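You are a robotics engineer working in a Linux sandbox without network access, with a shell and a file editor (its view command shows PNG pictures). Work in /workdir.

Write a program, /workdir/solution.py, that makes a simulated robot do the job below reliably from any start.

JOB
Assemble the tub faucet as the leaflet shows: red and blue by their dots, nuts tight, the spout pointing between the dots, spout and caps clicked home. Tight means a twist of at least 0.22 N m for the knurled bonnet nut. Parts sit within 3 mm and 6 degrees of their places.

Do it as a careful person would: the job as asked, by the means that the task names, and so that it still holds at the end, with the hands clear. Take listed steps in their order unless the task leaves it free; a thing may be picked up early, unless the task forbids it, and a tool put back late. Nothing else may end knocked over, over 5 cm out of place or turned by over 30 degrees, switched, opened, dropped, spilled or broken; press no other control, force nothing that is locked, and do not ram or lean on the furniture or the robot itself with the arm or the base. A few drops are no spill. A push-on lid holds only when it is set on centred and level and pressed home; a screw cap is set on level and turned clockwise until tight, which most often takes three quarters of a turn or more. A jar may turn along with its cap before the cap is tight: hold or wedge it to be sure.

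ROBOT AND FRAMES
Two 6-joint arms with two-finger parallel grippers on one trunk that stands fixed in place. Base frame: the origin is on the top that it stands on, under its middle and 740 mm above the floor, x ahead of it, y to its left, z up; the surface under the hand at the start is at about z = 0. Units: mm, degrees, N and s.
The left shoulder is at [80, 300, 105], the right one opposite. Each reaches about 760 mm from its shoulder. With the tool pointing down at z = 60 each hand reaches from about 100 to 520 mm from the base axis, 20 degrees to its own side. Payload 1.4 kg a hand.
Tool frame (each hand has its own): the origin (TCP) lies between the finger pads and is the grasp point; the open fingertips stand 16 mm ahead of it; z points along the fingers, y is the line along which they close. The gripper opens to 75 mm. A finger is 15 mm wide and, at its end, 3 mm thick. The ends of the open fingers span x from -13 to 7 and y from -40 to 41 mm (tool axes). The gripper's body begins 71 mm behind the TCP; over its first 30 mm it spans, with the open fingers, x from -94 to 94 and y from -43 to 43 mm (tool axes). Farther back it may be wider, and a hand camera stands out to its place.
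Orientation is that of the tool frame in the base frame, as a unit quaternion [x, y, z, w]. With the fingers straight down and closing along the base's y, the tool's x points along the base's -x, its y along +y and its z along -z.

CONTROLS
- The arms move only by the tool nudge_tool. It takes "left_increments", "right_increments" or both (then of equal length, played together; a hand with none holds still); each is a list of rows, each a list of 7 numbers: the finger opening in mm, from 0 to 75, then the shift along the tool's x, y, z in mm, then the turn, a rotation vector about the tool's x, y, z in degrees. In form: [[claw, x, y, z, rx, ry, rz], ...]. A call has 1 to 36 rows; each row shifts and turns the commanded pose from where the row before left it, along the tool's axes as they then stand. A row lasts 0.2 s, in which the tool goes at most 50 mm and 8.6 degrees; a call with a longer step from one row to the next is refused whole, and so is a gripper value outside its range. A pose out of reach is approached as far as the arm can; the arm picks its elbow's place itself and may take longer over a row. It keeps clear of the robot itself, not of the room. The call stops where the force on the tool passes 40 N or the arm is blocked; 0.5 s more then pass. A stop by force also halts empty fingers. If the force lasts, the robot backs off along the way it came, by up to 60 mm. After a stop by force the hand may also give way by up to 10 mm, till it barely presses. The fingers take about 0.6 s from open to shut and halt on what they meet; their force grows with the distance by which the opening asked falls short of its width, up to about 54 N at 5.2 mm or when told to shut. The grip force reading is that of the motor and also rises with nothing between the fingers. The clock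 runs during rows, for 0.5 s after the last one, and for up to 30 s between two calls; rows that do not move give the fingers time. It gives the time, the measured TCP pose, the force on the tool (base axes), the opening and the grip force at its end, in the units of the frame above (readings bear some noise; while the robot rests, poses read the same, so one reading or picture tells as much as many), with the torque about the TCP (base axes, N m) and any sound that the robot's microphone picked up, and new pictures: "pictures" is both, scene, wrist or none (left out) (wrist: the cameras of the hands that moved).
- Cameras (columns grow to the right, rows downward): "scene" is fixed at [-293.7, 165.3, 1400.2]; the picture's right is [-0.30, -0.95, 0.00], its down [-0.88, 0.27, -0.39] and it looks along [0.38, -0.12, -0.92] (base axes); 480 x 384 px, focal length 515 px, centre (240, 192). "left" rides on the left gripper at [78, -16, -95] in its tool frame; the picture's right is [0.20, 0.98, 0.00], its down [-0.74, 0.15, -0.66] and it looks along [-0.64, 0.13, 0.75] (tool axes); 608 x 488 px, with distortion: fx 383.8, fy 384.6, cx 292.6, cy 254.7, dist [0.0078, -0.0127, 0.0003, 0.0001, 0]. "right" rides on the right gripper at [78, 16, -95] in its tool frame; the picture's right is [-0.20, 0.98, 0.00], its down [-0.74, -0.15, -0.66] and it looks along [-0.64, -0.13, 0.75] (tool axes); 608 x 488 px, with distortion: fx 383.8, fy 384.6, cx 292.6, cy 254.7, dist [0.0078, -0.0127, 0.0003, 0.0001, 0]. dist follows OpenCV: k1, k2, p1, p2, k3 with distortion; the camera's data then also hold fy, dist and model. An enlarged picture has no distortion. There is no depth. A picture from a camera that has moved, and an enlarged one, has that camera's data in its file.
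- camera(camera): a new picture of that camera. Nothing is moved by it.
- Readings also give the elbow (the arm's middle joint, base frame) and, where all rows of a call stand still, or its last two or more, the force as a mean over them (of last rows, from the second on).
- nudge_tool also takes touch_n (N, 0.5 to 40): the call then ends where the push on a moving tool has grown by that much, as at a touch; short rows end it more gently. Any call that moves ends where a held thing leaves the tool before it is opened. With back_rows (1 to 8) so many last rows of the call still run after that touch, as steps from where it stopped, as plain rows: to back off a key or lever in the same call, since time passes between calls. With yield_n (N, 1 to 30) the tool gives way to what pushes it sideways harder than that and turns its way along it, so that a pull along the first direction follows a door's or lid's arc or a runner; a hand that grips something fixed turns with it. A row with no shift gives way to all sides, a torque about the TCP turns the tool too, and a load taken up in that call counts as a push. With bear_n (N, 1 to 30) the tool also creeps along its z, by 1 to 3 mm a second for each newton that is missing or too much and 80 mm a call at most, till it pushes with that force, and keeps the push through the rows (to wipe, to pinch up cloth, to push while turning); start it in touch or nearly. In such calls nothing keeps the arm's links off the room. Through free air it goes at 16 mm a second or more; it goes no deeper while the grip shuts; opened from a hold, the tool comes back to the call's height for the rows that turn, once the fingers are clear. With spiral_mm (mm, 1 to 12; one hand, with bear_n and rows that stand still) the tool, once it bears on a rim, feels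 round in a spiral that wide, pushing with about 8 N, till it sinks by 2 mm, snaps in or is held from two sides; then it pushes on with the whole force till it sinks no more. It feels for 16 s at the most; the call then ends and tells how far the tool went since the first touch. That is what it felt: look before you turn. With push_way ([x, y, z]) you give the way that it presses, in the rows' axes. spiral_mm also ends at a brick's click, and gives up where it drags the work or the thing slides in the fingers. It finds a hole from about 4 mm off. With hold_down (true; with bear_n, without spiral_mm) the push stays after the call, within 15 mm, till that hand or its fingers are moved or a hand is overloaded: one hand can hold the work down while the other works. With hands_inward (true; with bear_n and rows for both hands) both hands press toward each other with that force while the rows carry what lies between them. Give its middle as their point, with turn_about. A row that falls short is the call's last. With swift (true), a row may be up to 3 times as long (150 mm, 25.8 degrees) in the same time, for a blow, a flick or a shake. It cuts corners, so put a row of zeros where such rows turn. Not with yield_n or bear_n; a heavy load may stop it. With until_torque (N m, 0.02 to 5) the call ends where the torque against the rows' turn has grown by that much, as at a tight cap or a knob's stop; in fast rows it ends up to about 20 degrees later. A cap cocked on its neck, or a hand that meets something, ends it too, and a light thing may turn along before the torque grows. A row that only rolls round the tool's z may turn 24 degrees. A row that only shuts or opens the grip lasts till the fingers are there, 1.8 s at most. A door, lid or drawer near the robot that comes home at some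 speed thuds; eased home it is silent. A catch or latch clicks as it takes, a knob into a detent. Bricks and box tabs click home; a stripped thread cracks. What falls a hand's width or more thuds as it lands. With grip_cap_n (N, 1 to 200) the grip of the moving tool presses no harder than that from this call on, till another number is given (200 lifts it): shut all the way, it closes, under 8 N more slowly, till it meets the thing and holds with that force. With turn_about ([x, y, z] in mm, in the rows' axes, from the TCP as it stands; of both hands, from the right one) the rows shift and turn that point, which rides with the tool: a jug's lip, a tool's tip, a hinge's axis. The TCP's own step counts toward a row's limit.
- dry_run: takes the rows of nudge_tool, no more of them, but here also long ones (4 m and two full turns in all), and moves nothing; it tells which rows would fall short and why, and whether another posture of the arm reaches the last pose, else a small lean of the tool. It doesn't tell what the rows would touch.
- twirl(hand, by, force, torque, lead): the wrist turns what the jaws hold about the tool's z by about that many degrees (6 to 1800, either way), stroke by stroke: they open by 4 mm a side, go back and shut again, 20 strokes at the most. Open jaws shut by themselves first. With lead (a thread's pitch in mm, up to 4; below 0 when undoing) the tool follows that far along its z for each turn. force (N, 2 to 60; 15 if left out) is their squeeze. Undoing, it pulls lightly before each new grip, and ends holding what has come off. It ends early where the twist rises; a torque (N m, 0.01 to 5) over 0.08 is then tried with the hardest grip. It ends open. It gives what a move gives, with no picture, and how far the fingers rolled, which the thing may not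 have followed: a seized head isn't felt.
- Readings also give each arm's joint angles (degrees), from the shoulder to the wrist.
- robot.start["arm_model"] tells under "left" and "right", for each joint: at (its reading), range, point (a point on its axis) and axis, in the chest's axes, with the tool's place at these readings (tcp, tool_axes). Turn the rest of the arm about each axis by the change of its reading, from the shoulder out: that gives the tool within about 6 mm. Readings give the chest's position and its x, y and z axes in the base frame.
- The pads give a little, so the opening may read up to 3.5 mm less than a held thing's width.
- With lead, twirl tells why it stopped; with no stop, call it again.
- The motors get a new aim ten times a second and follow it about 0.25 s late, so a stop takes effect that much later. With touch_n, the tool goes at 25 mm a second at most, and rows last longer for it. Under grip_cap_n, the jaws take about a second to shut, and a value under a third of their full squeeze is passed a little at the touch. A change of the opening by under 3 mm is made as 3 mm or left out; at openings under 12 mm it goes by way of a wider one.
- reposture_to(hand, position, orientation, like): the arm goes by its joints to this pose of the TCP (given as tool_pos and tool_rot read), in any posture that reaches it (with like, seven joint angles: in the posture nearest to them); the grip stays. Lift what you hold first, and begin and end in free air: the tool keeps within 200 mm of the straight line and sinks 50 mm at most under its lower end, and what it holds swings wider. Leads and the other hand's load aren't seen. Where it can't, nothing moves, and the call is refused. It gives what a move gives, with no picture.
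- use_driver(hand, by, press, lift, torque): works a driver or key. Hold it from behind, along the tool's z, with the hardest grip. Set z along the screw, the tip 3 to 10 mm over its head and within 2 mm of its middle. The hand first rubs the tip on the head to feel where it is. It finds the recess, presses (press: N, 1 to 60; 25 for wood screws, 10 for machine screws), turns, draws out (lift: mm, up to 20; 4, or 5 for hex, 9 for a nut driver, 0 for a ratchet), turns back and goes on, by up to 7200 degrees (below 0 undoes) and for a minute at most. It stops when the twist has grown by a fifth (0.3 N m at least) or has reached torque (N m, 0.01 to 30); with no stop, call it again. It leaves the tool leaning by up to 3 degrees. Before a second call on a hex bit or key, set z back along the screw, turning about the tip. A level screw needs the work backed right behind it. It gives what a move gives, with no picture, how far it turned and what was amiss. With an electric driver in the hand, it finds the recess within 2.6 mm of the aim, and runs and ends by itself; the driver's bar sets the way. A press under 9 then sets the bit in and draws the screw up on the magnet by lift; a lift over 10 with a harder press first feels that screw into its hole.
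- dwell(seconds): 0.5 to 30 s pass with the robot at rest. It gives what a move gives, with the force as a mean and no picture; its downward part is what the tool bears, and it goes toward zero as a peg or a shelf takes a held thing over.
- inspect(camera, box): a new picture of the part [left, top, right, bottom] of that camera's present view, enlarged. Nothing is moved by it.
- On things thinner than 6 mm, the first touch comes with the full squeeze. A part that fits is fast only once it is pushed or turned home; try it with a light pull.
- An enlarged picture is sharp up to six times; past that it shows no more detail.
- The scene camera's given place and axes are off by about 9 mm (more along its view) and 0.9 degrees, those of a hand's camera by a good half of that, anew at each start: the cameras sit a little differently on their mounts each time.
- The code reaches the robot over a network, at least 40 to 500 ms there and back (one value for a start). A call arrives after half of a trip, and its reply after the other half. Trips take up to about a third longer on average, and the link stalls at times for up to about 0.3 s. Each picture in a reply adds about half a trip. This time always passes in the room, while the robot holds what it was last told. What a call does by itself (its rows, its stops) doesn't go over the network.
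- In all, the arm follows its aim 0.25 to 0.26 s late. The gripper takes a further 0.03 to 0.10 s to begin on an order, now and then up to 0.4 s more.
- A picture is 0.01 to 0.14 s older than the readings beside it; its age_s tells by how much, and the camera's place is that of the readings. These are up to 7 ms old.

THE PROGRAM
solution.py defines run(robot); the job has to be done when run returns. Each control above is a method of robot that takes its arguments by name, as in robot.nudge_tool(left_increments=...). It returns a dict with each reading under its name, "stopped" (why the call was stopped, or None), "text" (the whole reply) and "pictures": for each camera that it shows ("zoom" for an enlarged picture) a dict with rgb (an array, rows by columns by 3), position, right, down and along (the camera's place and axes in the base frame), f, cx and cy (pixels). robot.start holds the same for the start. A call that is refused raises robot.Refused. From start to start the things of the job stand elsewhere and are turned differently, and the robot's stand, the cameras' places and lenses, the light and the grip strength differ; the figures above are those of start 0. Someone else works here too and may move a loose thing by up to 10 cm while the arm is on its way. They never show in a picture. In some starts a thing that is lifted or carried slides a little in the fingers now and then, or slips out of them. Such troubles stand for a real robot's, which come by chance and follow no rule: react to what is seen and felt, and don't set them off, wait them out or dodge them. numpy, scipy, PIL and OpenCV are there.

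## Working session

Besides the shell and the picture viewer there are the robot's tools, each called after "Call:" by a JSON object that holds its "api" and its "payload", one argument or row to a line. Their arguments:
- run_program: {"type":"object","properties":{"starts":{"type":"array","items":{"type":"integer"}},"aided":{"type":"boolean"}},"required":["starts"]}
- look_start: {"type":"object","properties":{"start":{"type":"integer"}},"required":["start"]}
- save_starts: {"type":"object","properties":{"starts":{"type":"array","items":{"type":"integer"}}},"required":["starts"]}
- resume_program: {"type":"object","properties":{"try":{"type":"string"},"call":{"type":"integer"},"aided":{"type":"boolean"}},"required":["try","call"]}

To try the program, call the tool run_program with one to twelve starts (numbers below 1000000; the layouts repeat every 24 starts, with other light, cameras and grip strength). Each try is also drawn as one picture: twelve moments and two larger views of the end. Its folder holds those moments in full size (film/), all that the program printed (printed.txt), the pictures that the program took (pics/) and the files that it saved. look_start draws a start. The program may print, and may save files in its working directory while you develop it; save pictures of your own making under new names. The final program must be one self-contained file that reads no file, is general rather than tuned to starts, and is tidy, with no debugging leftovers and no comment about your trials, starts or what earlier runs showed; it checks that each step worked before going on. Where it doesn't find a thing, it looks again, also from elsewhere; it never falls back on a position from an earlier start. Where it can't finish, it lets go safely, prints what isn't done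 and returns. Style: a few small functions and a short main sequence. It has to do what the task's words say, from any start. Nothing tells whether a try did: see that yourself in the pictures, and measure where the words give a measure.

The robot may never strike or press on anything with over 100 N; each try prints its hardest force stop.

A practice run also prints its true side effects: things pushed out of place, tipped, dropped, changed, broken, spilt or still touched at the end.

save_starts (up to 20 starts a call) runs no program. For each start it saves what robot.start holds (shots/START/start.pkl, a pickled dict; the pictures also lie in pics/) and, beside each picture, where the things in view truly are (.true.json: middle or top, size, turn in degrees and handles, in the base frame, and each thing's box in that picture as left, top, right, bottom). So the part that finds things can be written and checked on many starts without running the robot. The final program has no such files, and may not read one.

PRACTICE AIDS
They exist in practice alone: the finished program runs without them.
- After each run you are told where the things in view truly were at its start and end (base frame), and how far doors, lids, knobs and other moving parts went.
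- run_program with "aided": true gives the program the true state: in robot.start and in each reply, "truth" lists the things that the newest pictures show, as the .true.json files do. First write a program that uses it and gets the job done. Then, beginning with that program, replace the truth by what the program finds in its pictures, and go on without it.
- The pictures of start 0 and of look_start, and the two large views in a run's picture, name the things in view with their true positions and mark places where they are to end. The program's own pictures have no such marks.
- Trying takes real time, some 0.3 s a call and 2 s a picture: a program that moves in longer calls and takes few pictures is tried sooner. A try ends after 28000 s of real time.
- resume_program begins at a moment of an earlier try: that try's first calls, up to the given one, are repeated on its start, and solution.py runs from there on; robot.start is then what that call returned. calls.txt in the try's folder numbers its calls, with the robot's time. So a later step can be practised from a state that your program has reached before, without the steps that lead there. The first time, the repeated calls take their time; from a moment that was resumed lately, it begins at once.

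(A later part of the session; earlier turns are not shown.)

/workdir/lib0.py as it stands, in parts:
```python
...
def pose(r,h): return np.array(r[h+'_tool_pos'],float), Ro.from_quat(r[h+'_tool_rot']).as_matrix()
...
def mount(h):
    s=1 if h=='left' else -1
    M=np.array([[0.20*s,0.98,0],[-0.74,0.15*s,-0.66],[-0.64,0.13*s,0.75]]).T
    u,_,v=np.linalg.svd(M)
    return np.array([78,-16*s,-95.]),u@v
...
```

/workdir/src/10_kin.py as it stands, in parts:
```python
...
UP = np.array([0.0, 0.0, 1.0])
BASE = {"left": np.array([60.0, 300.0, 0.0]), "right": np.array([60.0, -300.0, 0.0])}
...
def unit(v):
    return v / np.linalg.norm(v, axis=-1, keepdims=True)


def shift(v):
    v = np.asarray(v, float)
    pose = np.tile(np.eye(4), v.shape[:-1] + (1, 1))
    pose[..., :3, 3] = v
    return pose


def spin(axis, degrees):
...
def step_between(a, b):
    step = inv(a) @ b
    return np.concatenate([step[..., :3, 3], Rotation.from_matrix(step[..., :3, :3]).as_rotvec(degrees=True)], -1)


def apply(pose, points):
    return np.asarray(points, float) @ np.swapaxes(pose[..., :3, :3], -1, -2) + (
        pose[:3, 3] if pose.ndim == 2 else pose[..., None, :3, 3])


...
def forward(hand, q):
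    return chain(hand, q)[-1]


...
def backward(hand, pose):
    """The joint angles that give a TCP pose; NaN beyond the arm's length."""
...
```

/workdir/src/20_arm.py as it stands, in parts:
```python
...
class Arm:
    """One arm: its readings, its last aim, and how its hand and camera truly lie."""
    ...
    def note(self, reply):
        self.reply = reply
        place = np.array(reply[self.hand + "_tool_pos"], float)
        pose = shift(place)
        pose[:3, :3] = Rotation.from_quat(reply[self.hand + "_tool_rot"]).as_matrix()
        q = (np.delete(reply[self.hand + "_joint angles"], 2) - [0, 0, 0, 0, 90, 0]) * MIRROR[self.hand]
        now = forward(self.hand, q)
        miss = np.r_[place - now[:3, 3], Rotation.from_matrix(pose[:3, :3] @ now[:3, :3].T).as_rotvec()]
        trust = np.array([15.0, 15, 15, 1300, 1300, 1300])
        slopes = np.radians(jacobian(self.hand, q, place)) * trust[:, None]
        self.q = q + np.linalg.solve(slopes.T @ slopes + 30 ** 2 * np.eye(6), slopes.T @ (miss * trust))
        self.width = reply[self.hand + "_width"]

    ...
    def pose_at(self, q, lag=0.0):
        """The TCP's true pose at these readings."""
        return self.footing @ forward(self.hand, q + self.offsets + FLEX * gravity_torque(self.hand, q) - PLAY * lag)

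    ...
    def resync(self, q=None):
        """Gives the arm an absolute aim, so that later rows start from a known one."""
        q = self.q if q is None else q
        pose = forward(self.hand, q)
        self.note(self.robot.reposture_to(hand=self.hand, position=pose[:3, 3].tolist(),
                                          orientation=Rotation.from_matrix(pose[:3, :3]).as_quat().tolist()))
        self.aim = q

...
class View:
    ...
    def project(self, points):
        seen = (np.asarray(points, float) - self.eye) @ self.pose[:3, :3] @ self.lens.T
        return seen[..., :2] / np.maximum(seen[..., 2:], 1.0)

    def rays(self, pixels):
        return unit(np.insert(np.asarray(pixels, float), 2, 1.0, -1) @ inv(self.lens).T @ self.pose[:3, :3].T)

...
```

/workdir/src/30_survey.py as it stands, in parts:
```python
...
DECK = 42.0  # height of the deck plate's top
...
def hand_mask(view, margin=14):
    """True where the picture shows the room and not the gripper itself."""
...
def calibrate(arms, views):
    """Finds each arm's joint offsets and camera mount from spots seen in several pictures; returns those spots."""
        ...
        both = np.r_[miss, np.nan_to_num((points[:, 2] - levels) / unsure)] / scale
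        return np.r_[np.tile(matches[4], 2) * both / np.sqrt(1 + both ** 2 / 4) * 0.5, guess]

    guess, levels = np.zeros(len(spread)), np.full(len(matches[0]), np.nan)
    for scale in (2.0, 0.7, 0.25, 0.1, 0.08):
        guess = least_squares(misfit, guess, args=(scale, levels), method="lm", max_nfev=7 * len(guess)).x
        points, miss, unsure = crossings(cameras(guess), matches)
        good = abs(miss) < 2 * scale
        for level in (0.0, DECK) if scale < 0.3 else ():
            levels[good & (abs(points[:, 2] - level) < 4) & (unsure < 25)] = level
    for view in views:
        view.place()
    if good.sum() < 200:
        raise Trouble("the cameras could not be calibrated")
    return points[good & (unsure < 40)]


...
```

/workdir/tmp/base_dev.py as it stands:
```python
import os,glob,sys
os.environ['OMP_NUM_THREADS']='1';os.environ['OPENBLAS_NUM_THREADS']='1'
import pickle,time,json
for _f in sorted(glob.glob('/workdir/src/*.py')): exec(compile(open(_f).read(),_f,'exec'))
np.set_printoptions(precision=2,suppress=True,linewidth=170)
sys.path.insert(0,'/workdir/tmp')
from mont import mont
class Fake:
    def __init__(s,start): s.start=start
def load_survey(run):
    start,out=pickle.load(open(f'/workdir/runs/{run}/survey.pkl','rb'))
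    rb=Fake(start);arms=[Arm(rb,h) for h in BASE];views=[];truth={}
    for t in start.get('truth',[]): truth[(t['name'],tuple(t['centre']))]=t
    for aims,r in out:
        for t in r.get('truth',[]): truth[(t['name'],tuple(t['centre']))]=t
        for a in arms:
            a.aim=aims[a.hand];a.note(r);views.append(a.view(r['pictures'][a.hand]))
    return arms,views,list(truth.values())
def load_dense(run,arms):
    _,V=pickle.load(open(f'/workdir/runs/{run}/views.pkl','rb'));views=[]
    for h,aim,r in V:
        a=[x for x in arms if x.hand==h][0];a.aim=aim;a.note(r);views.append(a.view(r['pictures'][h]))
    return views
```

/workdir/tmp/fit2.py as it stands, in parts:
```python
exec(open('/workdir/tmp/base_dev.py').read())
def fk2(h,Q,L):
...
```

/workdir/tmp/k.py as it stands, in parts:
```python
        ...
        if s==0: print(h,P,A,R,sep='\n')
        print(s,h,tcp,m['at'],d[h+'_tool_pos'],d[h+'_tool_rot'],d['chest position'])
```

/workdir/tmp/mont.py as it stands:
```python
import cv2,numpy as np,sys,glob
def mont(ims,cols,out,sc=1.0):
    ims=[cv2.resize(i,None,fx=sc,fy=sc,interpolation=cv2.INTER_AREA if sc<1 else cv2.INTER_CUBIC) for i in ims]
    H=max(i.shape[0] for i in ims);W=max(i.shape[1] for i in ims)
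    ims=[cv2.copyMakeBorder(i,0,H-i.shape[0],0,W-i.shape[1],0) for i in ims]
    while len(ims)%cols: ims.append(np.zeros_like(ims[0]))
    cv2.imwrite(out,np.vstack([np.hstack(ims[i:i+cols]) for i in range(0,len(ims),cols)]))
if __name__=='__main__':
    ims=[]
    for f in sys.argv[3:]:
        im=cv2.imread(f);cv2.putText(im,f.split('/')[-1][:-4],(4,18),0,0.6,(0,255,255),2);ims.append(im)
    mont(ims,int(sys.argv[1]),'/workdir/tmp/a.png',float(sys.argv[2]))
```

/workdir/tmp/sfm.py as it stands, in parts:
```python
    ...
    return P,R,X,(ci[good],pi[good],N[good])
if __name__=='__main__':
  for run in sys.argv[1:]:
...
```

```bash
cd /workdir && cat > tmp/cl.py <<'E'
exec(open('/workdir/tmp/base_dev.py').read())
def load(run): return pickle.load(open(f'/workdir/runs/{run}/close.pkl','rb'))
def upright(v,c,scale,w,h):
    """resample onto a vertical plane through c facing the camera; scale px/mm; returns image with grid"""
    eye=v['pose'][:3,3];d=unit((c-eye)*[1,1,0]);r=np.cross(d,UP)
    X,Z=np.meshgrid((np.arange(w*scale)/scale-w/2),(h/2-np.arange(h*scale)/scale))
    P=c+X[...,None]*r+Z[...,None]*UP
    s=(P-eye)@v['pose'][:3,:3]@v['lens'].T;uv=(s[...,:2]/s[...,2:]).astype(np.float32)
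    im=cv2.remap(v['rgb'][...,::-1],uv[...,0],uv[...,1],cv2.INTER_CUBIC)
    for x in range(-int(w/2/5)*5,int(w/2)+1,5):
        u=int((x+w/2)*scale);cv2.line(im,(u,0),(u,8 if x%10 else 16),(0,255,255),1)
        if x%10==0: cv2.putText(im,str(x),(u-8,28),0,0.4,(0,255,255),1)
    for z in range(int(np.ceil((c[2]-h/2)/5))*5,int(c[2]+h/2),5):
        u=int((c[2]+h/2-z)*scale);cv2.line(im,(0,u),(8 if z%10 else 16,u),(0,255,255),1)
        if z%10==0: cv2.putText(im,str(z),(18,u+4),0,0.4,(0,255,255),1)
    return im
if __name__=='__main__':
    for run in('010_start0','010_start22'):
        truth,out=load(run)
        for i,(n,c,vs,t) in enumerate(out):
            e=vs[0]['pose'][:3,3];print(run,i,n,c,round(norm(e-c)),round(np.degrees(np.arcsin((e-c)[2]/norm(e-c)))))
        ims=[cv2.putText(np.ascontiguousarray(o[2][1]['rgb'][::-1,::-1,::-1]),str(i),(4,28),0,1,(0,255,255),2) for i,o in enumerate(out)]
        mont(ims,5,f'/workdir/tmp/{run}.png',0.55)
E
python3 tmp/cl.py
```

```text
010_start0 0 valve [371.93   6.01  53.  ] 177 34
010_start0 1 post [256.65  11.99  63.  ] 168 23
010_start0 2 plate [257.   2.  43.] 385 63
010_start0 3 valve cartridge [159. 250.  41.] 178 24
010_start0 4 valve cover [ 493. -266.   21.] 166 16
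010_start0 5 valve cover [ 493. -266.   21.] 145 59
010_start0 6 crystal knob [188. 118.  18.] 167 30
010_start0 7 spout flange [ 319. -392.    6.] 170 14
010_start0 8 spout flange [ 319. -392.    6.] 142 72
010_start0 9 knurled bonnet nut [254. -97.  11.] 177 15
010_start0 10 knurled bonnet nut [254. -97.  11.] 143 70
010_start0 11 index cap [ 302. -273.    7.] 172 13
010_start0 12 index cap [ 302. -273.    7.] 141 71
010_start0 13 arched spout [410. 451.  80.] 263 11
010_start0 14 arched spout [410. 451.  80.] 267 77
010_start0 15 arched spout [410. 451.  80.] 261 37
010_start0 16 diverter button [241. 425.   9.] 178 15
010_start0 17 diverter button [241. 425.   9.] 140 72
010_start0 18 gripper [ 270. -150.  220.] 449 -1
010_start0 19 gripper [ 270. -150.  220.] 449 -1
010_start22 0 valve [180.16 101.02  53.  ] 169 38
010_start22 1 post [294.48  85.01  63.  ] 170 22
010_start22 2 plate [295.  95.  43.] 388 72
010_start22 3 valve cartridge [316. 263.  41.] 171 52
010_start22 4 valve cover [ 402. -163.   21.] 163 16
010_start22 5 crystal knob [ 217. -100.   18.] 165 17
010_start22 6 spout flange [ 525. -356.    6.] 167 15
010_start22 7 spout flange [ 525. -356.    6.] 153 66
010_start22 8 knurled bonnet nut [370. -82.  11.] 168 18
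010_start22 9 knurled bonnet nut [370. -82.  11.] 151 50
010_start22 10 index cap [ 320. -282.    7.] 166 13
010_start22 11 index cap [ 320. -282.    7.] 144 64
010_start22 12 arched spout [307. 418.  80.] 265 19
010_start22 13 arched spout [307. 418.  80.] 266 79
010_start22 14 arched spout [307. 418.  80.] 260 35
010_start22 15 diverter button [192. 279.   9.] 209 48
010_start22 16 diverter button [192. 279.   9.] 150 71
010_start22 17 gripper [ 270. -150.  220.] 462 -2
010_start22 18 gripper [ 270. -150.  220.] 462 -2
```

View /workdir/tmp/010_start0.png

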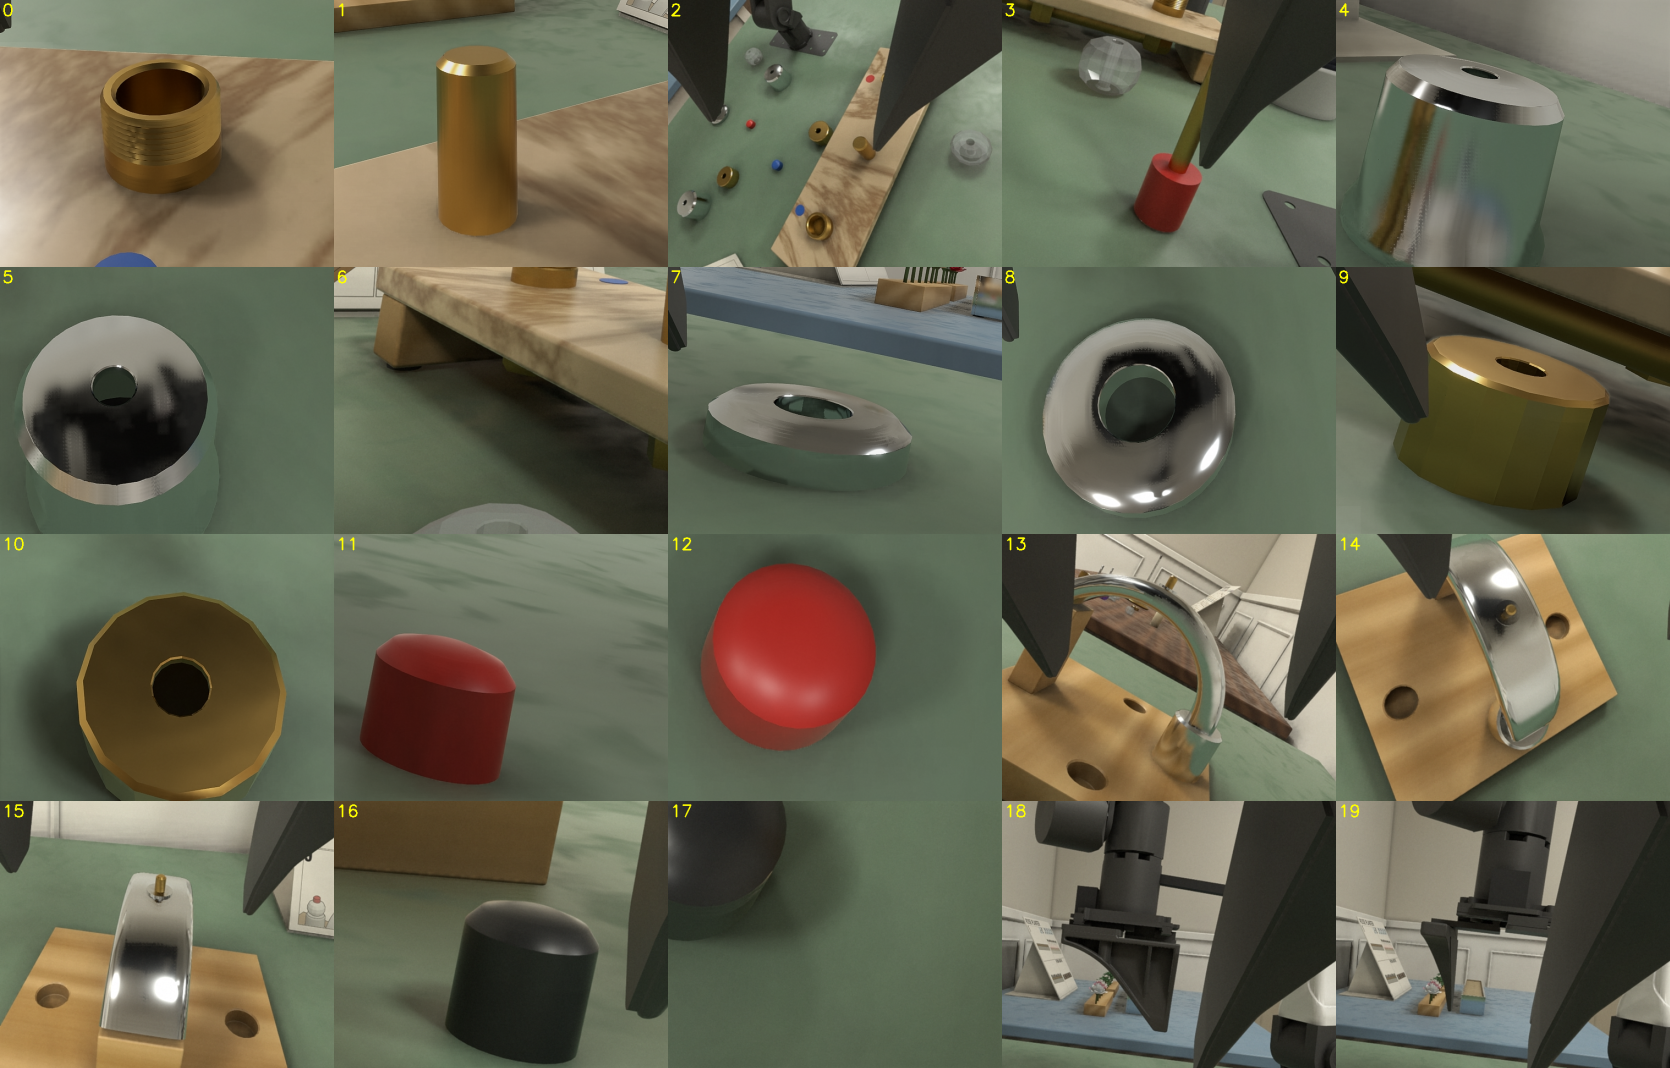

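View /workdir/tmp/010_start22.png

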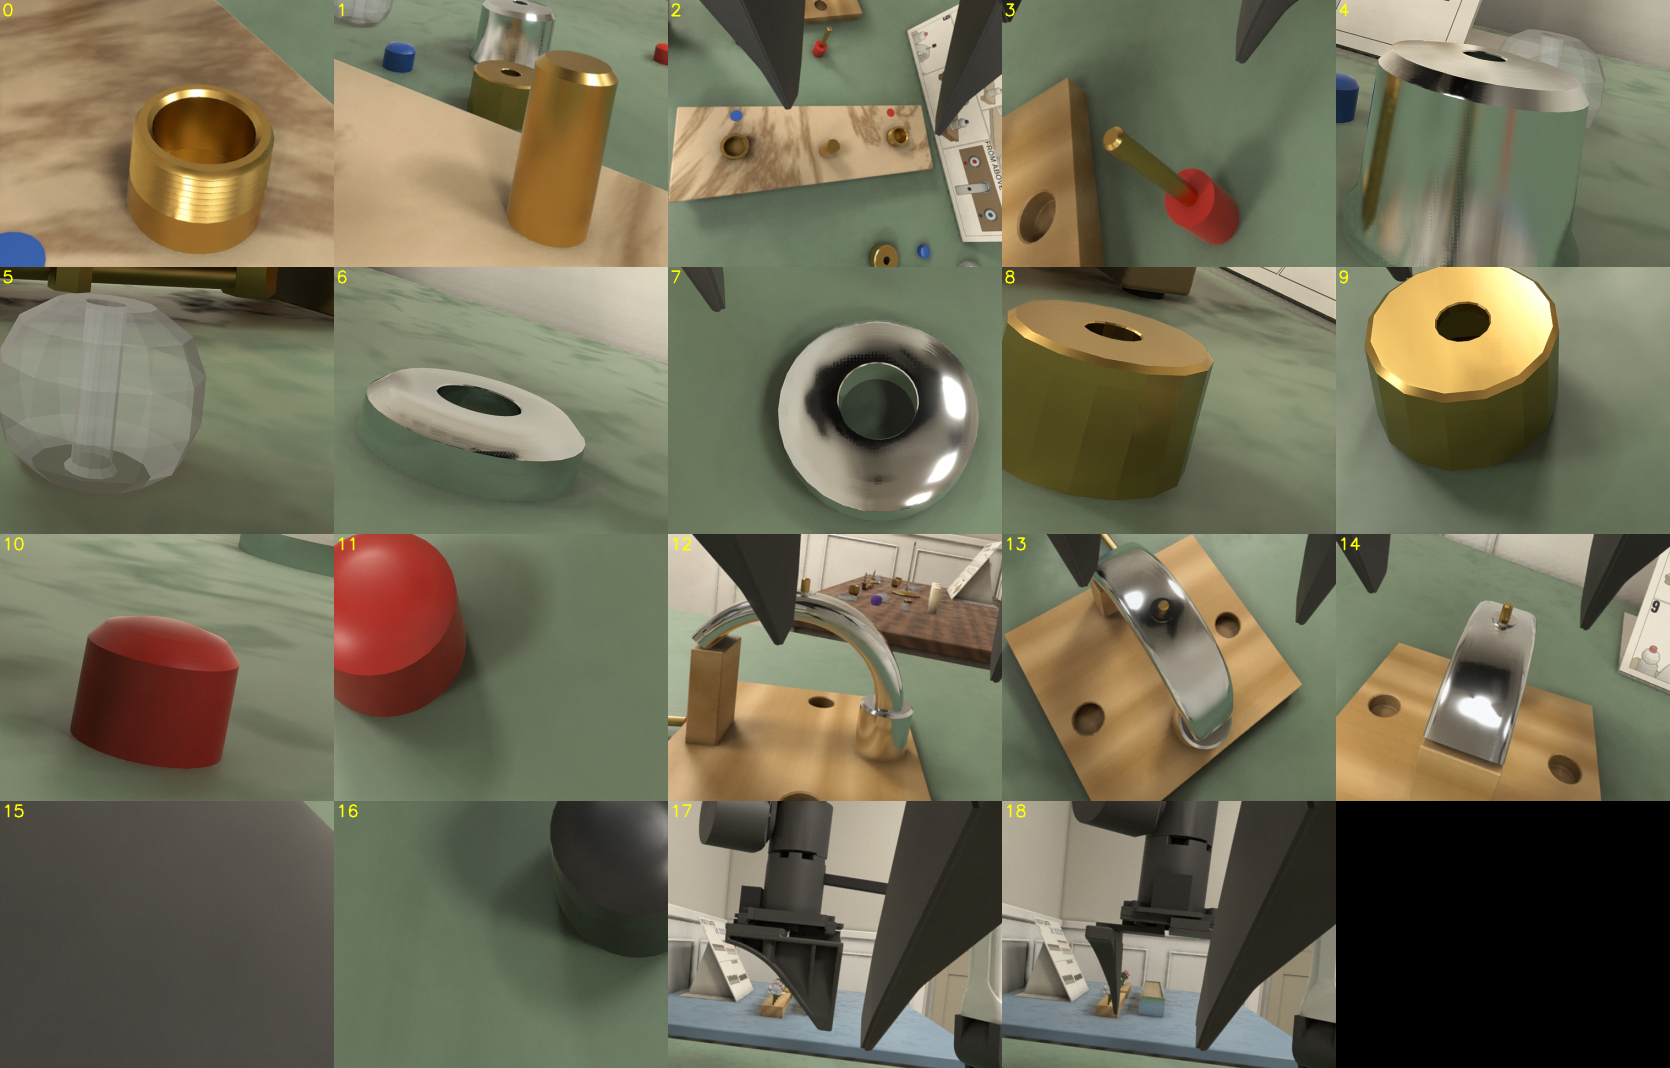

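```bash
cd /workdir && cat > tmp/cl2.py <<'E'
__name__='x'
exec(open('/workdir/tmp/cl.py').read())
def proj(v,P):
    s=(np.asarray(P,float)-v['pose'][:3,3])@v['pose'][:3,:3]@v['lens'].T;return s[...,:2]/s[...,2:]
ims=[]
for run,ids in(('010_start0',(5,8,10,12,17,2)),('010_start22',(7,9,11,16,3,2))):
    truth,out=load(run)
    for i in ids:
        n,c,vs,_=out[i];v=vs[0];im=v['rgb'][...,::-1].copy()
        for t in truth:
            if t['size'][0]>100: continue
            a=np.radians(np.arange(0,360,15))
            for z in t['foot_top_z']:
                P=np.c_[t['centre'][0]+np.cos(a)*t['size'][0]/2,t['centre'][1]+np.sin(a)*t['size'][0]/2,np.full(len(a),z)]
                if ((P-v['pose'][:3,3])@v['pose'][:3,2]).min()>30: cv2.polylines(im,[proj(v,P).round().astype(np.int32)],True,(0,255,255),1)
        ims.append(im)
mont(ims,4,'/workdir/tmp/a.png',0.7)
E
python3 tmp/cl2.py
```

```text
(no output)
```

View /workdir/tmp/a.png

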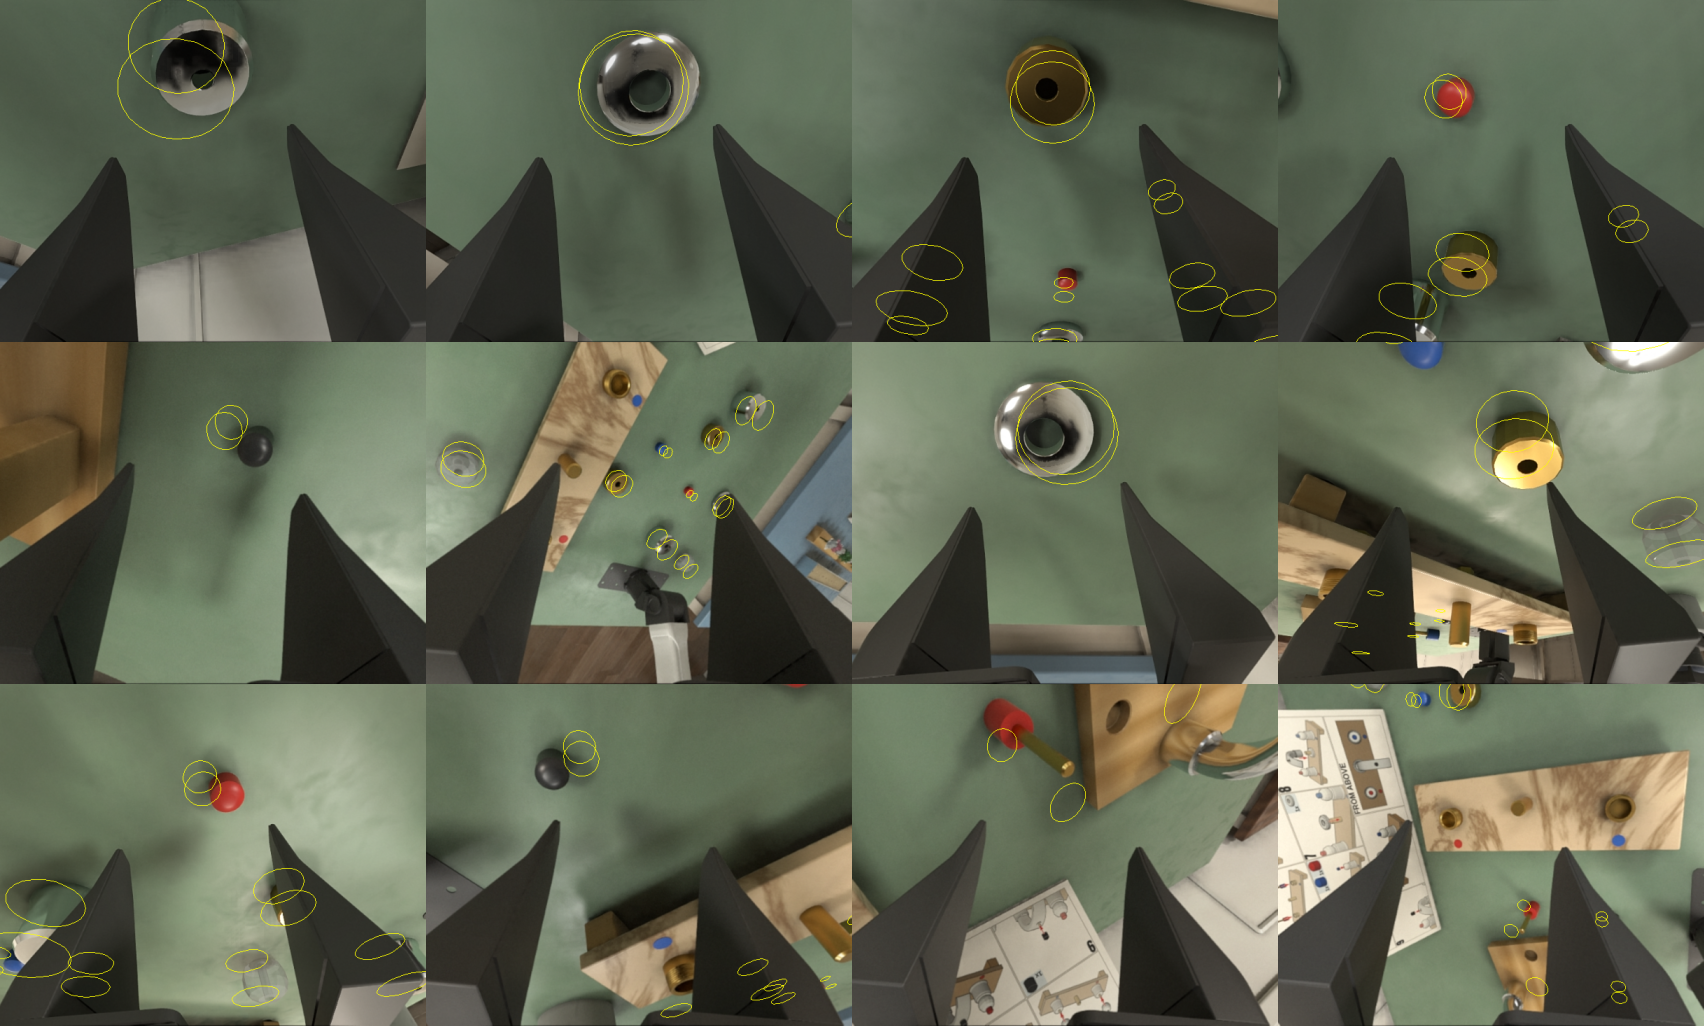

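```bash
cd /workdir && ls tmp; cat tmp/ev*.py 2>/dev/null | head -60; grep -n "def \|^[A-Z]*=" tmp/sfm.py tmp/fit2.py
```

```text
007_start0.pkl
007_start22.pkl
007_start3.pkl
010_start0.png
010_start22.png
a.png
b.png
base_dev.py
cl.py
cl2.py
design.py
fit.py
fit2.py
k.py
m0.png
m1.png
m2.png
m3.png
mont.py
montage.py
sfm.py
t.py
tmp/sfm.py:6:def load(run):
tmp/sfm.py:22:def tracks(V):
tmp/sfm.py:43:def tri(Cs,vi,n):
tmp/sfm.py:48:def ba(V,T):
tmp/fit2.py:2:def fk2(h,Q,L):
tmp/fit2.py:16:        def res(x):
```

```bash
cd /workdir && cat tmp/t.py tmp/sfm.py tmp/fit2.py
```

```text
exec(open('/workdir/tmp/base_dev.py').read())
def W(a):
    s=1 if a.hand=='right' else -1
    T=np.array([shift(BASE[a.hand]+[r*np.cos(b),s*r*np.sin(b),80])@spin(2,s*np.degrees(b)+y)@spin(1,165) for r in(200,400) for b in(0,1) for y in(-50,0,50)])
    Q=backward(a.hand,T);F=np.array([forward(a.hand,a.true_joints(q,0)) for q in Q]);return F,F@a.mount
for s in(0,3,22):
    arms,views,truth=load_survey(f'008_start{s}')
    t=time.time();pts=calibrate(arms,views);print(s,'time',time.time()-t,len(pts))
    A=[W(a) for a in arms]
    for a in arms: print(a.offsets,a.flex,a.mount[:3,3]-a.given_mount[:3,3])
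    pts=calibrate(arms,views+load_dense(f'007_start{s}',arms))
    for a in arms: print(a.offsets,a.flex,a.mount[:3,3]-a.given_mount[:3,3])
    print('z hist',np.histogram(pts[:,2],np.arange(38,46.1,.5))[0],np.histogram(pts[:,2],np.arange(-4,4.1,.5))[0])
    for a,(F,C) in zip(arms,A):
        F2,C2=W(a);d=F2[:,:3,3]-F[:,:3,3];e=C2[:,:3,3]-C[:,:3,3]
        print('   tcp diff',d.mean(0),d.std(0),'cam',e.mean(0),e.std(0),'rot',abs(step_between(C,C2)[:,3:]).max(0),abs(step_between(F,F2)[:,3:]).max(0))
ims=[]
for v in views[:6]:
    im=v.rgb[...,::-1].copy();im[~hand_mask(v)]//=2;ims.append(im)
mont(ims,3,'/workdir/tmp/a.png',0.7)
import sys; sys.path.insert(0,'/workdir')
from lib0 import *
import cv2
from scipy.sparse import lil_matrix, coo_matrix
from scipy.sparse.csgraph import connected_components
def load(run):
    truth,V=pickle.load(open(f'/workdir/runs/{run}/views.pkl','rb'))
    out=[]
    sift=cv2.SIFT_create(contrastThreshold=0.012,enable_precise_upscale=True)
    for h,a,r in V:
        p=r['pictures'][h];K=np.array([[p['f'],0,p['cx']],[0,p['fy'],p['cy']],[0,0,1]])
        g=cv2.cvtColor(p['rgb'],cv2.COLOR_RGB2GRAY)
        m=np.full(g.shape,255,np.uint8);cv2.fillPoly(m,[np.array([[280,180],[330,260],[470,400],[490,488],[60,488],[100,400],[240,260]])],0)
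        kp,de=sift.detectAndCompute(g,m)
        de=np.sqrt(de/de.sum(1,keepdims=True))
        uv=np.array([k.pt for k in kp])+0.5
        n=cv2.undistortPoints(uv[:,None],K,np.array(p['dist']))[:,0]
        C=(np.array(p['position']),np.array([p['right'],p['down'],p['along']]).T)
        u,_,v=np.linalg.svd(C[1]);C=(C[0],u@v)
        out.append(dict(h=h,cmd=a,r=r,n=n,de=de,C=C,uv=uv))
    return truth,out
def tracks(V):
    off=np.cumsum([0]+[len(v['n']) for v in V]);E=[]
    for i in range(len(V)):
        for j in range(i):
            S=V[i]['de']@V[j]['de'].T
            o=np.argsort(-S,1)[:,:2];d=np.sqrt(np.maximum(2-2*np.take_along_axis(S,o,1),0))
            a=np.where(d[:,0]<0.75*d[:,1])[0];b=o[a,0]
            k=S.argmax(0)[b]==a;a,b=a[k],b[k]
            if len(a)<20: continue
            Em,inl=cv2.findEssentialMat(V[i]['n'][a],V[j]['n'][b],np.eye(3),cv2.RANSAC,0.999,0.8/384)
            inl=inl[:,0]>0
            if inl.sum()<18: continue
            E+=list(zip(a[inl]+off[i],b[inl]+off[j]))
    E=np.array(E);n,lab=connected_components(coo_matrix((np.ones(len(E)),(E[:,0],E[:,1])),shape=(off[-1],)*2),directed=False)
    vi=np.searchsorted(off,np.arange(off[-1]),'right')-1;N=np.vstack([v['n'] for v in V])
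    T=[]
    cnt=np.bincount(lab)
    for l in np.where(cnt>=3)[0]:
        k=np.where(lab==l)[0]
        if len(set(vi[k]))==len(k): T.append((vi[k],N[k]))
    return T
def tri(Cs,vi,n):
    A=np.zeros((3,3));b=np.zeros(3)
    for i,x in zip(vi,n):
        d=Cs[i][1]@np.r_[x,1];d/=np.linalg.norm(d);M=np.eye(3)-np.outer(d,d);A+=M;b+=M@Cs[i][0]
    return np.linalg.solve(A+1e-9*np.eye(3),b)
def ba(V,T):
    Cs=[v['C'] for v in V]
    X=np.array([tri(Cs,*t) for t in T]);keep=(X[:,2]>-60)&(X[:,2]<330)&(X[:,0]<780)&(X[:,0]>0)&(abs(X[:,1])<700)
    T=[t for t,k in zip(T,keep) if k];X=X[keep]
    ci=np.concatenate([t[0] for t in T]);pi=np.concatenate([[k]*len(t[0]) for k,t in enumerate(T)]);N=np.vstack([t[1] for t in T])
    P=np.array([c[0] for c in Cs]);R=np.array([c[1] for c in Cs]);P0=P.copy();R0=R.copy();nc=len(V)
    for it in range(40):
        x=np.einsum('nji,nj->ni',R[ci],X[pi]-P[ci]);z=np.maximum(x[:,2],30)
        r=(x[:,:2]/z[:,None]-N)*384;e=np.linalg.norm(r,axis=1);sc=max(0.4,30*0.75**it)
        w=1/(1+(e/sc)**2)/max(sc,0.4)**2
        Jx=np.zeros((len(x),2,3));Jx[:,0,0]=Jx[:,1,1]=1/z;Jx[:,:,2]=-x[:,:2]/z[:,None]**2;Jx*=384
        JX=Jx@R[ci].transpose(0,2,1)
        d=X[pi]-P[ci];Jc=np.concatenate([-JX,np.cross(JX,d[:,None,:])],2)
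        U=np.zeros((nc,6,6));np.add.at(U,ci,w[:,None,None]*Jc.transpose(0,2,1)@Jc)
        Vv=np.zeros((len(X),3,3));np.add.at(Vv,pi,w[:,None,None]*JX.transpose(0,2,1)@JX);Vv+=np.eye(3)*1e-4
        W=np.zeros((len(X),nc,6,3));W[pi,ci]=w[:,None,None]*Jc.transpose(0,2,1)@JX;W=W.reshape(len(X),nc*6,3)
        gc=np.zeros((nc,6));np.add.at(gc,ci,w[:,None]*np.einsum('nij,ni->nj',Jc,r));gx=np.zeros((len(X),3));np.add.at(gx,pi,w[:,None]*np.einsum('nij,ni->nj',JX,r))
        pr=np.r_[[1/30**2]*3,[1/0.2**2]*3];U+=np.diag(pr);gc+=pr*np.c_[P-P0,Ro.from_matrix(R@R0.transpose(0,2,1)).as_rotvec()]
        Vi=np.linalg.inv(Vv);Y=W@Vi
        S=-np.einsum('nij,nkj->ik',Y,W,optimize=True)
        for i in range(nc): S[6*i:6*i+6,6*i:6*i+6]+=U[i]
        dc=-np.linalg.solve(S,gc.ravel()-np.einsum('nij,nj->i',Y,gx));dx=-np.einsum('nij,nj->ni',Vi,gx+np.einsum('nij,i->nj',W,dc))
        dc=dc.reshape(nc,6);P=P+dc[:,:3];R=Ro.from_rotvec(dc[:,3:]).as_matrix()@R;X=X+dx
    good=e<1
    print('pts',len(X),'obs',len(e),'good',good.mean(),'med',np.median(e),'per view',np.bincount(ci[good],minlength=nc))
    return P,R,X,(ci[good],pi[good],N[good])
if __name__=='__main__':
  for run in sys.argv[1:]:
    truth,V=load(run);T=tracks(V);P,R,X,obs=ba(V,T)
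    for v in V: v.pop('de')
    pickle.dump((truth,V,P,R,X,obs),open(f'/workdir/tmp/{run}.pkl','wb'))
    for i,v in enumerate(V[::3]):
        i*=3;print(v['h'],v['cmd'],P[i]-v['C'][0],Ro.from_matrix(R[i]@v['C'][1].T).as_rotvec(degrees=True))
exec(open('/workdir/tmp/base_dev.py').read())
def fk2(h,Q,L):
    T=shift(BASE[h])
    for k,(ax,l) in enumerate(LINKS): T=T@twist(L[k])@spin(ax,Q[:,k])@shift(l)
    return T
sig=dict(sim=[30,30,30,3,3,3,5],mount=[10,10,10,1,1,1]*2,off=[2]*12,sag=[.5]*6,back=[.5]*6,scale=[1]*12,harm=[.5]*24,base=[3,3,3,.5,.5,.01]*2,link=[1,1,1,.3,.3,.3]*10,fr=[.3]*6)
for s in(0,3,22):
    truth,V,P,R,X,obs=pickle.load(open(f'/workdir/tmp/007_start{s}.pkl','rb'))
    arms,_,_=load_survey(f'008_start{s}');views=load_dense(f'007_start{s}',arms)
    Q=np.array([v.q for v in views]);G=np.array([gravity_torque(v.arm.hand,v.q) for v in views]);S=np.array([v.lag for v in views])
    E=np.array([v['cmd'] for v in V])-Q
    C=shift(P);C[:,:3,:3]=R
    print('start',s)
    for terms in([],['sag','back'],['sag','fr'],['sag','back','base'],['sag','back','scale'],['sag','back','harm'],['sag','back','link'],['sag','back','harm','link','base']):
        names=['sim','mount','off']+terms;Sg=np.concatenate([sig[n] for n in names]);cut=np.cumsum([len(sig[n]) for n in names])[:-1]
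        def res(x):
            d={n:np.zeros(len(v)) for n,v in sig.items()};d.update(zip(names,np.split(x,cut)));o=[]
            c=np.array([300,0,0]);C2=C.copy();C2[:,:3,3]=(P-c)*(1+d['sim'][6]/100);C2=shift(c)@twist(d['sim'][:6])@C2
            for k,a in enumerate(arms):
                I=[i for i,v in enumerate(views) if v.arm is a];g=lambda n:np.split(d[n],2)[k]
                q=Q[I];r=np.radians(q);hm=g('harm')
                q=q+g('off')+d['sag']*G[I]+d['back']*S[I]+d['fr']*E[I]+g('scale')*(r-r.mean(0))+hm[:6]*(np.sin(r)-np.sin(r).mean(0))+hm[6:]*(np.cos(r)-np.cos(r).mean(0))
                T=fk2(a.hand,q,np.r_[g('base'),g('link')].reshape(6,6))@shift(g('mount')[:3])@a.given_mount@twist(np.r_[0,0,0,g('mount')[3:]])
                o.append(step_between(T,C2[I])*[1,1,1,4,4,4])
            return np.r_[np.ravel(o)/0.25,x/Sg]
        f=least_squares(res,np.zeros(len(Sg)),method='lm');r=f.fun[:6*32].reshape(-1,6)*0.25
        ev=f.cost+0.5*np.linalg.slogdet((f.jac*Sg).T@(f.jac*Sg))[1]
        print('  ',terms,'mm',np.sqrt((r[:,:3]**2).mean(0)),'deg',(np.sqrt((r[:,3:]**2).mean(0))/4).round(3),'neg evidence',round(ev))
        if terms in(['sag','back'],['sag','back','base']):
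            d=dict(zip(names,np.split(f.x,cut)));print('       ',*[d[n] for n in names[(2 if len(terms)==2 else 5):]])
```

```bash
cd /workdir && cat > tmp/ev.py <<'E'
exec(open('/workdir/tmp/base_dev.py').read())
def W(a):
    s=1 if a.hand=='right' else -1
    T=np.array([shift(BASE[a.hand]+[r*np.cos(b),s*r*np.sin(b),80])@spin(2,s*np.degrees(b)+y)@spin(1,165) for r in(200,400) for b in(0,1) for y in(-50,0,50)])
    F=a.pose_at(backward(a.hand,T));return F,F@a.mount
def caps(views,truth):
    out=[]
    for t in truth:
        if t['name']!='index cap': continue
        c=np.array(t['centre']);A=np.zeros((3,3));b=np.zeros(3);n=0
        for v in views:
            u=v.project(c)
            if not(25<u[0]<583 and 25<u[1]<463) or (c-v.eye)@v.pose[:3,2]<0 or not hand_mask(v)[int(u[1]),int(u[0])]: continue
            x,y=u.round().astype(int);p=v.rgb[y-22:y+23,x-22:x+23].astype(float)+5
            m=(p[...,0]>2.2*p[...,1])|((p[...,2]>1.3*p[...,1])&(p[...,2]>2*p[...,0]))
            exp=(17*384/norm(c-v.eye))**2
            if not .6*exp<m.sum()<1.4*exp: continue
            d=v.rays(np.argwhere(m).mean(0)[::-1]+[x-22,y-22]);M=np.eye(3)-np.outer(d,d);A+=M;b+=M@v.eye;n+=1
        if n>2: out.append(np.linalg.solve(A,b)-c)
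    return np.array(out)
if __name__=='__main__':
  for s in(0,3,22):
    arms,views,truth=load_survey(f'008_start{s}')
    t=time.time();pts=calibrate(arms,views);print(s,'time',time.time()-t,len(pts),caps(views,truth))
    A=[W(a) for a in arms]
    for a in arms: print(a.offsets,a.mount[:3,3]-a.given_mount[:3,3])
    pts=calibrate(arms,views+load_dense(f'007_start{s}',arms));print(caps(views,truth))
    for a in arms: print(a.offsets,a.mount[:3,3]-a.given_mount[:3,3])
    for a,(F,C) in zip(arms,A):
        F2,C2=W(a);d=F2[:,:3,3]-F[:,:3,3];e=C2[:,:3,3]-C[:,:3,3]
        print('   tcp diff',d.mean(0),d.std(0),'cam',e.mean(0),e.std(0),'rot',abs(step_between(C,C2)[:,3:]).max(0))
E
python3 tmp/ev.py
```

```text
0 time 16.10822057723999 2836 [[ 4.03  7.29 -4.77]]
[ 1.8   0.1   0.67  1.47  0.63 -0.42] [-14.95  -3.34   9.71]
[ 1.17 -0.35  0.68 -2.41 -1.62 -1.7 ] [-8.84 -1.7  14.95]
[[ 3.91  6.78 -3.38]]
[ 1.85  0.35  0.08  1.82  0.77 -0.34] [-12.44  -2.62  10.19]
[ 1.13  0.12  0.37 -2.26 -1.63 -1.51] [-10.87  -0.52  13.39]
   tcp diff [ 0.02  0.1  -1.28] [0.3  0.5  0.78] cam [-1.86  1.48 -2.92] [1.2  1.13 0.81] rot [0.91 0.49 0.56]
   tcp diff [-0.77 -0.28  0.01] [0.12 0.29 1.54] cam [-1.1   1.3   1.62] [1.53 1.02 1.42] rot [0.8  0.7  0.64]
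3 time 8.035370111465454 3069 [[13.    9.32 -5.67]
 [11.26  8.4  -5.8 ]]
[2.09 0.46 0.28 1.7  1.09 2.67] [10.42  1.23 -4.86]
[ 1.52 -0.01  0.09 -2.67 -1.03 -3.83] [-8.13 -1.68  0.42]
[[12.92  9.34 -2.57]
 [10.91  8.56 -3.01]]
[2.19 0.29 0.56 1.56 1.16 2.75] [10.45  2.19 -5.48]
[ 1.57  0.14 -0.03 -2.6  -1.   -3.85] [-7.73 -0.99  0.16]
   tcp diff [-0.75  0.6  -1.14] [0.32 0.25 0.76] cam [-0.93  1.39 -0.96] [0.85 0.39 0.79] rot [0.33 0.23 0.34]
   tcp diff [-0.37  0.4   1.08] [0.12 0.07 0.72] cam [-1.15  0.8   1.1 ] [0.36 0.46 0.64] rot [0.31 0.24 0.43]
22 time 8.207107305526733 2441 [[-15.55   1.53   2.09]
 [-14.47   2.19  -3.75]]
[-0.13 -0.06 -0.29  3.94 -1.1   1.78] [ 1.33 -2.4   5.53]
[ 0.48 -0.03 -0.49  3.87  0.95  1.81] [5.25 6.7  3.48]
[[-17.66   2.49  -1.57]
 [-16.35   1.55  -5.25]]
[-0.19 -0.39 -0.2   3.93 -1.06  1.87] [ 0.36 -1.71  4.7 ]
[0.45 0.01 0.46 3.39 0.95 2.25] [3.89 6.39 2.71]
   tcp diff [-1.25 -1.24 -3.16] [0.1  0.22 1.92] cam [-1.48 -1.27 -2.95] [0.47 0.65 1.76] rot [0.66 0.42 0.77]
   tcp diff [-3.05 -0.48 -4.12] [0.58 1.06 1.41] cam [-2.93  0.35 -3.39] [0.75 0.73 1.48] rot [0.53 0.68 0.66]
```

```bash
cd /workdir && cat > tmp/ev2.py <<'E'
__name__='x'
exec(open('/workdir/tmp/ev.py').read())
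src=open('/workdir/src/30_survey.py').read().replace("for level in (0.0, DECK) if scale < 0.3 else ()","for level in ()")
exec(src)
for s in(0,3,22):
    arms,views,truth=load_survey(f'008_start{s}')
    st=arms[0].robot.start;print(st['chest position'],st['chest axes'],[ (forward(a.hand,Arm(a.robot,a.hand).q)[:3,3]-st[a.hand+'_tool_pos']) for a in arms])
    pts=calibrate(arms,views+load_dense(f'007_start{s}',arms));print(caps(views,truth))
    pl=[t for t in truth if 'plate' in t['name']][0];d=apply(spin(2,-pl['yaw']),pts-pl['centre'])
    k=(abs(d[:,0])<170)&(abs(d[:,1])<50)&(abs(pts[:,2]-42)<10);A=np.c_[np.ones(k.sum()),d[k,:2]]
    print('deck',np.median(pts[k,2]),np.linalg.lstsq(A,pts[k,2],rcond=None)[0]*[1,57,57],k.sum())
    k=(abs(pts[:,2])<8)&(pts[:,0]<600);A=np.c_[np.ones(k.sum()),pts[k,:2]-[300,0]]
    print('table',np.median(pts[k,2]),np.linalg.lstsq(A,pts[k,2],rcond=None)[0]*[1,57,57],k.sum())
    for a in arms: print(a.offsets,a.mount[:3,3]-a.given_mount[:3,3],step_between(shift(BASE[a.hand]),a.footing@shift(BASE[a.hand])))
E
python3 tmp/ev2.py
```

```text
[0.1, 0.0, 105.0] [[1.0, 0.0, 0.0], [0.0, 1.0, 0.0], [0.0, 0.0, 1.0]] [array([-0.  , -0.  ,  0.02]), array([ 0.06,  0.02, -0.01])]
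[[ 3.88  7.05 -4.33]]
deck 42.436405699014415 [42.86 -1.05  0.55] 10311
table 4.723313543678273 [2.23 0.32 0.36] 363
[ 1.87  0.37  0.1   1.84  0.76 -0.33] [-12.91  -2.54  10.09] [ 0.13  0.26 -0.72  0.2  -0.22  0.  ]
[ 1.15  0.12  0.29 -2.2  -1.62 -1.52] [-10.83  -0.59  13.31] [-0.13 -0.26  0.72  0.27  0.22  0.  ]
[-0.1, 0.0, 104.9] [[1.0, 0.0, 0.0], [0.0, 1.0, 0.0], [0.0, 0.0, 1.0]] [array([-0.01,  0.01, -0.04]), array([-0.01, -0.01, -0.01])]
[[12.78  9.55 -6.07]
 [10.67  8.77 -5.72]]
deck 40.75809729974338 [40.55 -0.15 -0.83] 10347
table 4.850381670338351 [0.94 0.66 0.42] 608
[2.21 0.28 0.54 1.58 1.15 2.73] [10.36  2.17 -5.56] [ 0.16 -0.63 -0.37  0.18 -0.22  0.  ]
[ 1.56  0.18 -0.05 -2.58 -1.   -3.86] [-7.78 -1.16  0.15] [-0.16  0.63  0.37  0.07  0.22  0.  ]
[-0.0, 0.1, 105.1] [[1.0, 0.0, 0.0], [0.0, 1.0, 0.0], [0.0, 0.0, 1.0]] [array([ 0.03, -0.02,  0.  ]), array([-0.02, -0.02, -0.  ])]
[[-17.13   2.74   3.12]
 [-16.64   1.78  -3.22]]
deck 46.32760659190177 [46.31  0.76 -0.23] 7881
table 5.005604471620643 [3.79 0.05 0.2 ] 193
[-0.15 -0.17 -0.27  3.98 -1.07  1.88] [ 0.48 -1.73  4.52] [ 0.01 -0.78 -0.85  0.14  0.11  0.  ]
[0.46 0.07 0.34 3.48 0.98 2.25] [3.47 6.39 2.46] [-0.01  0.78  0.85  0.42 -0.11  0.  ]
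```

```bash
cd /workdir
cat > tmp/cl3.py <<'E'
__name__='x'
exec(open('/workdir/tmp/cl.py').read())
ims=[]
for run,i,w,h,sc in(('010_start0',9,70,50,9),('010_start22',8,70,50,9),('010_start0',7,70,50,9),('010_start22',6,70,50,9),('010_start0',11,42,30,15),('010_start0',16,42,30,15)):
    truth,out=load(run);n,c,vs,_=out[i];ims.append(upright(vs[1],c,sc,w,h))
mont(ims,3,'/workdir/tmp/a.png',1)
ims=[]
for run,i,w,h,sc,k in(('010_start0',4,80,80,8,1),('010_start22',4,80,80,8,0),('010_start22',5,80,80,8,0),('010_start0',1,80,80,8,1),('010_start22',0,80,80,8,1),('010_start0',3,106,106,6,1)):
    truth,out=load(run);n,c,vs,_=out[i];ims.append(upright(vs[k],c,sc,w,h))
mont(ims,3,'/workdir/tmp/b.png',1)
E
python3 tmp/cl3.py
```

```text
(no output)
```

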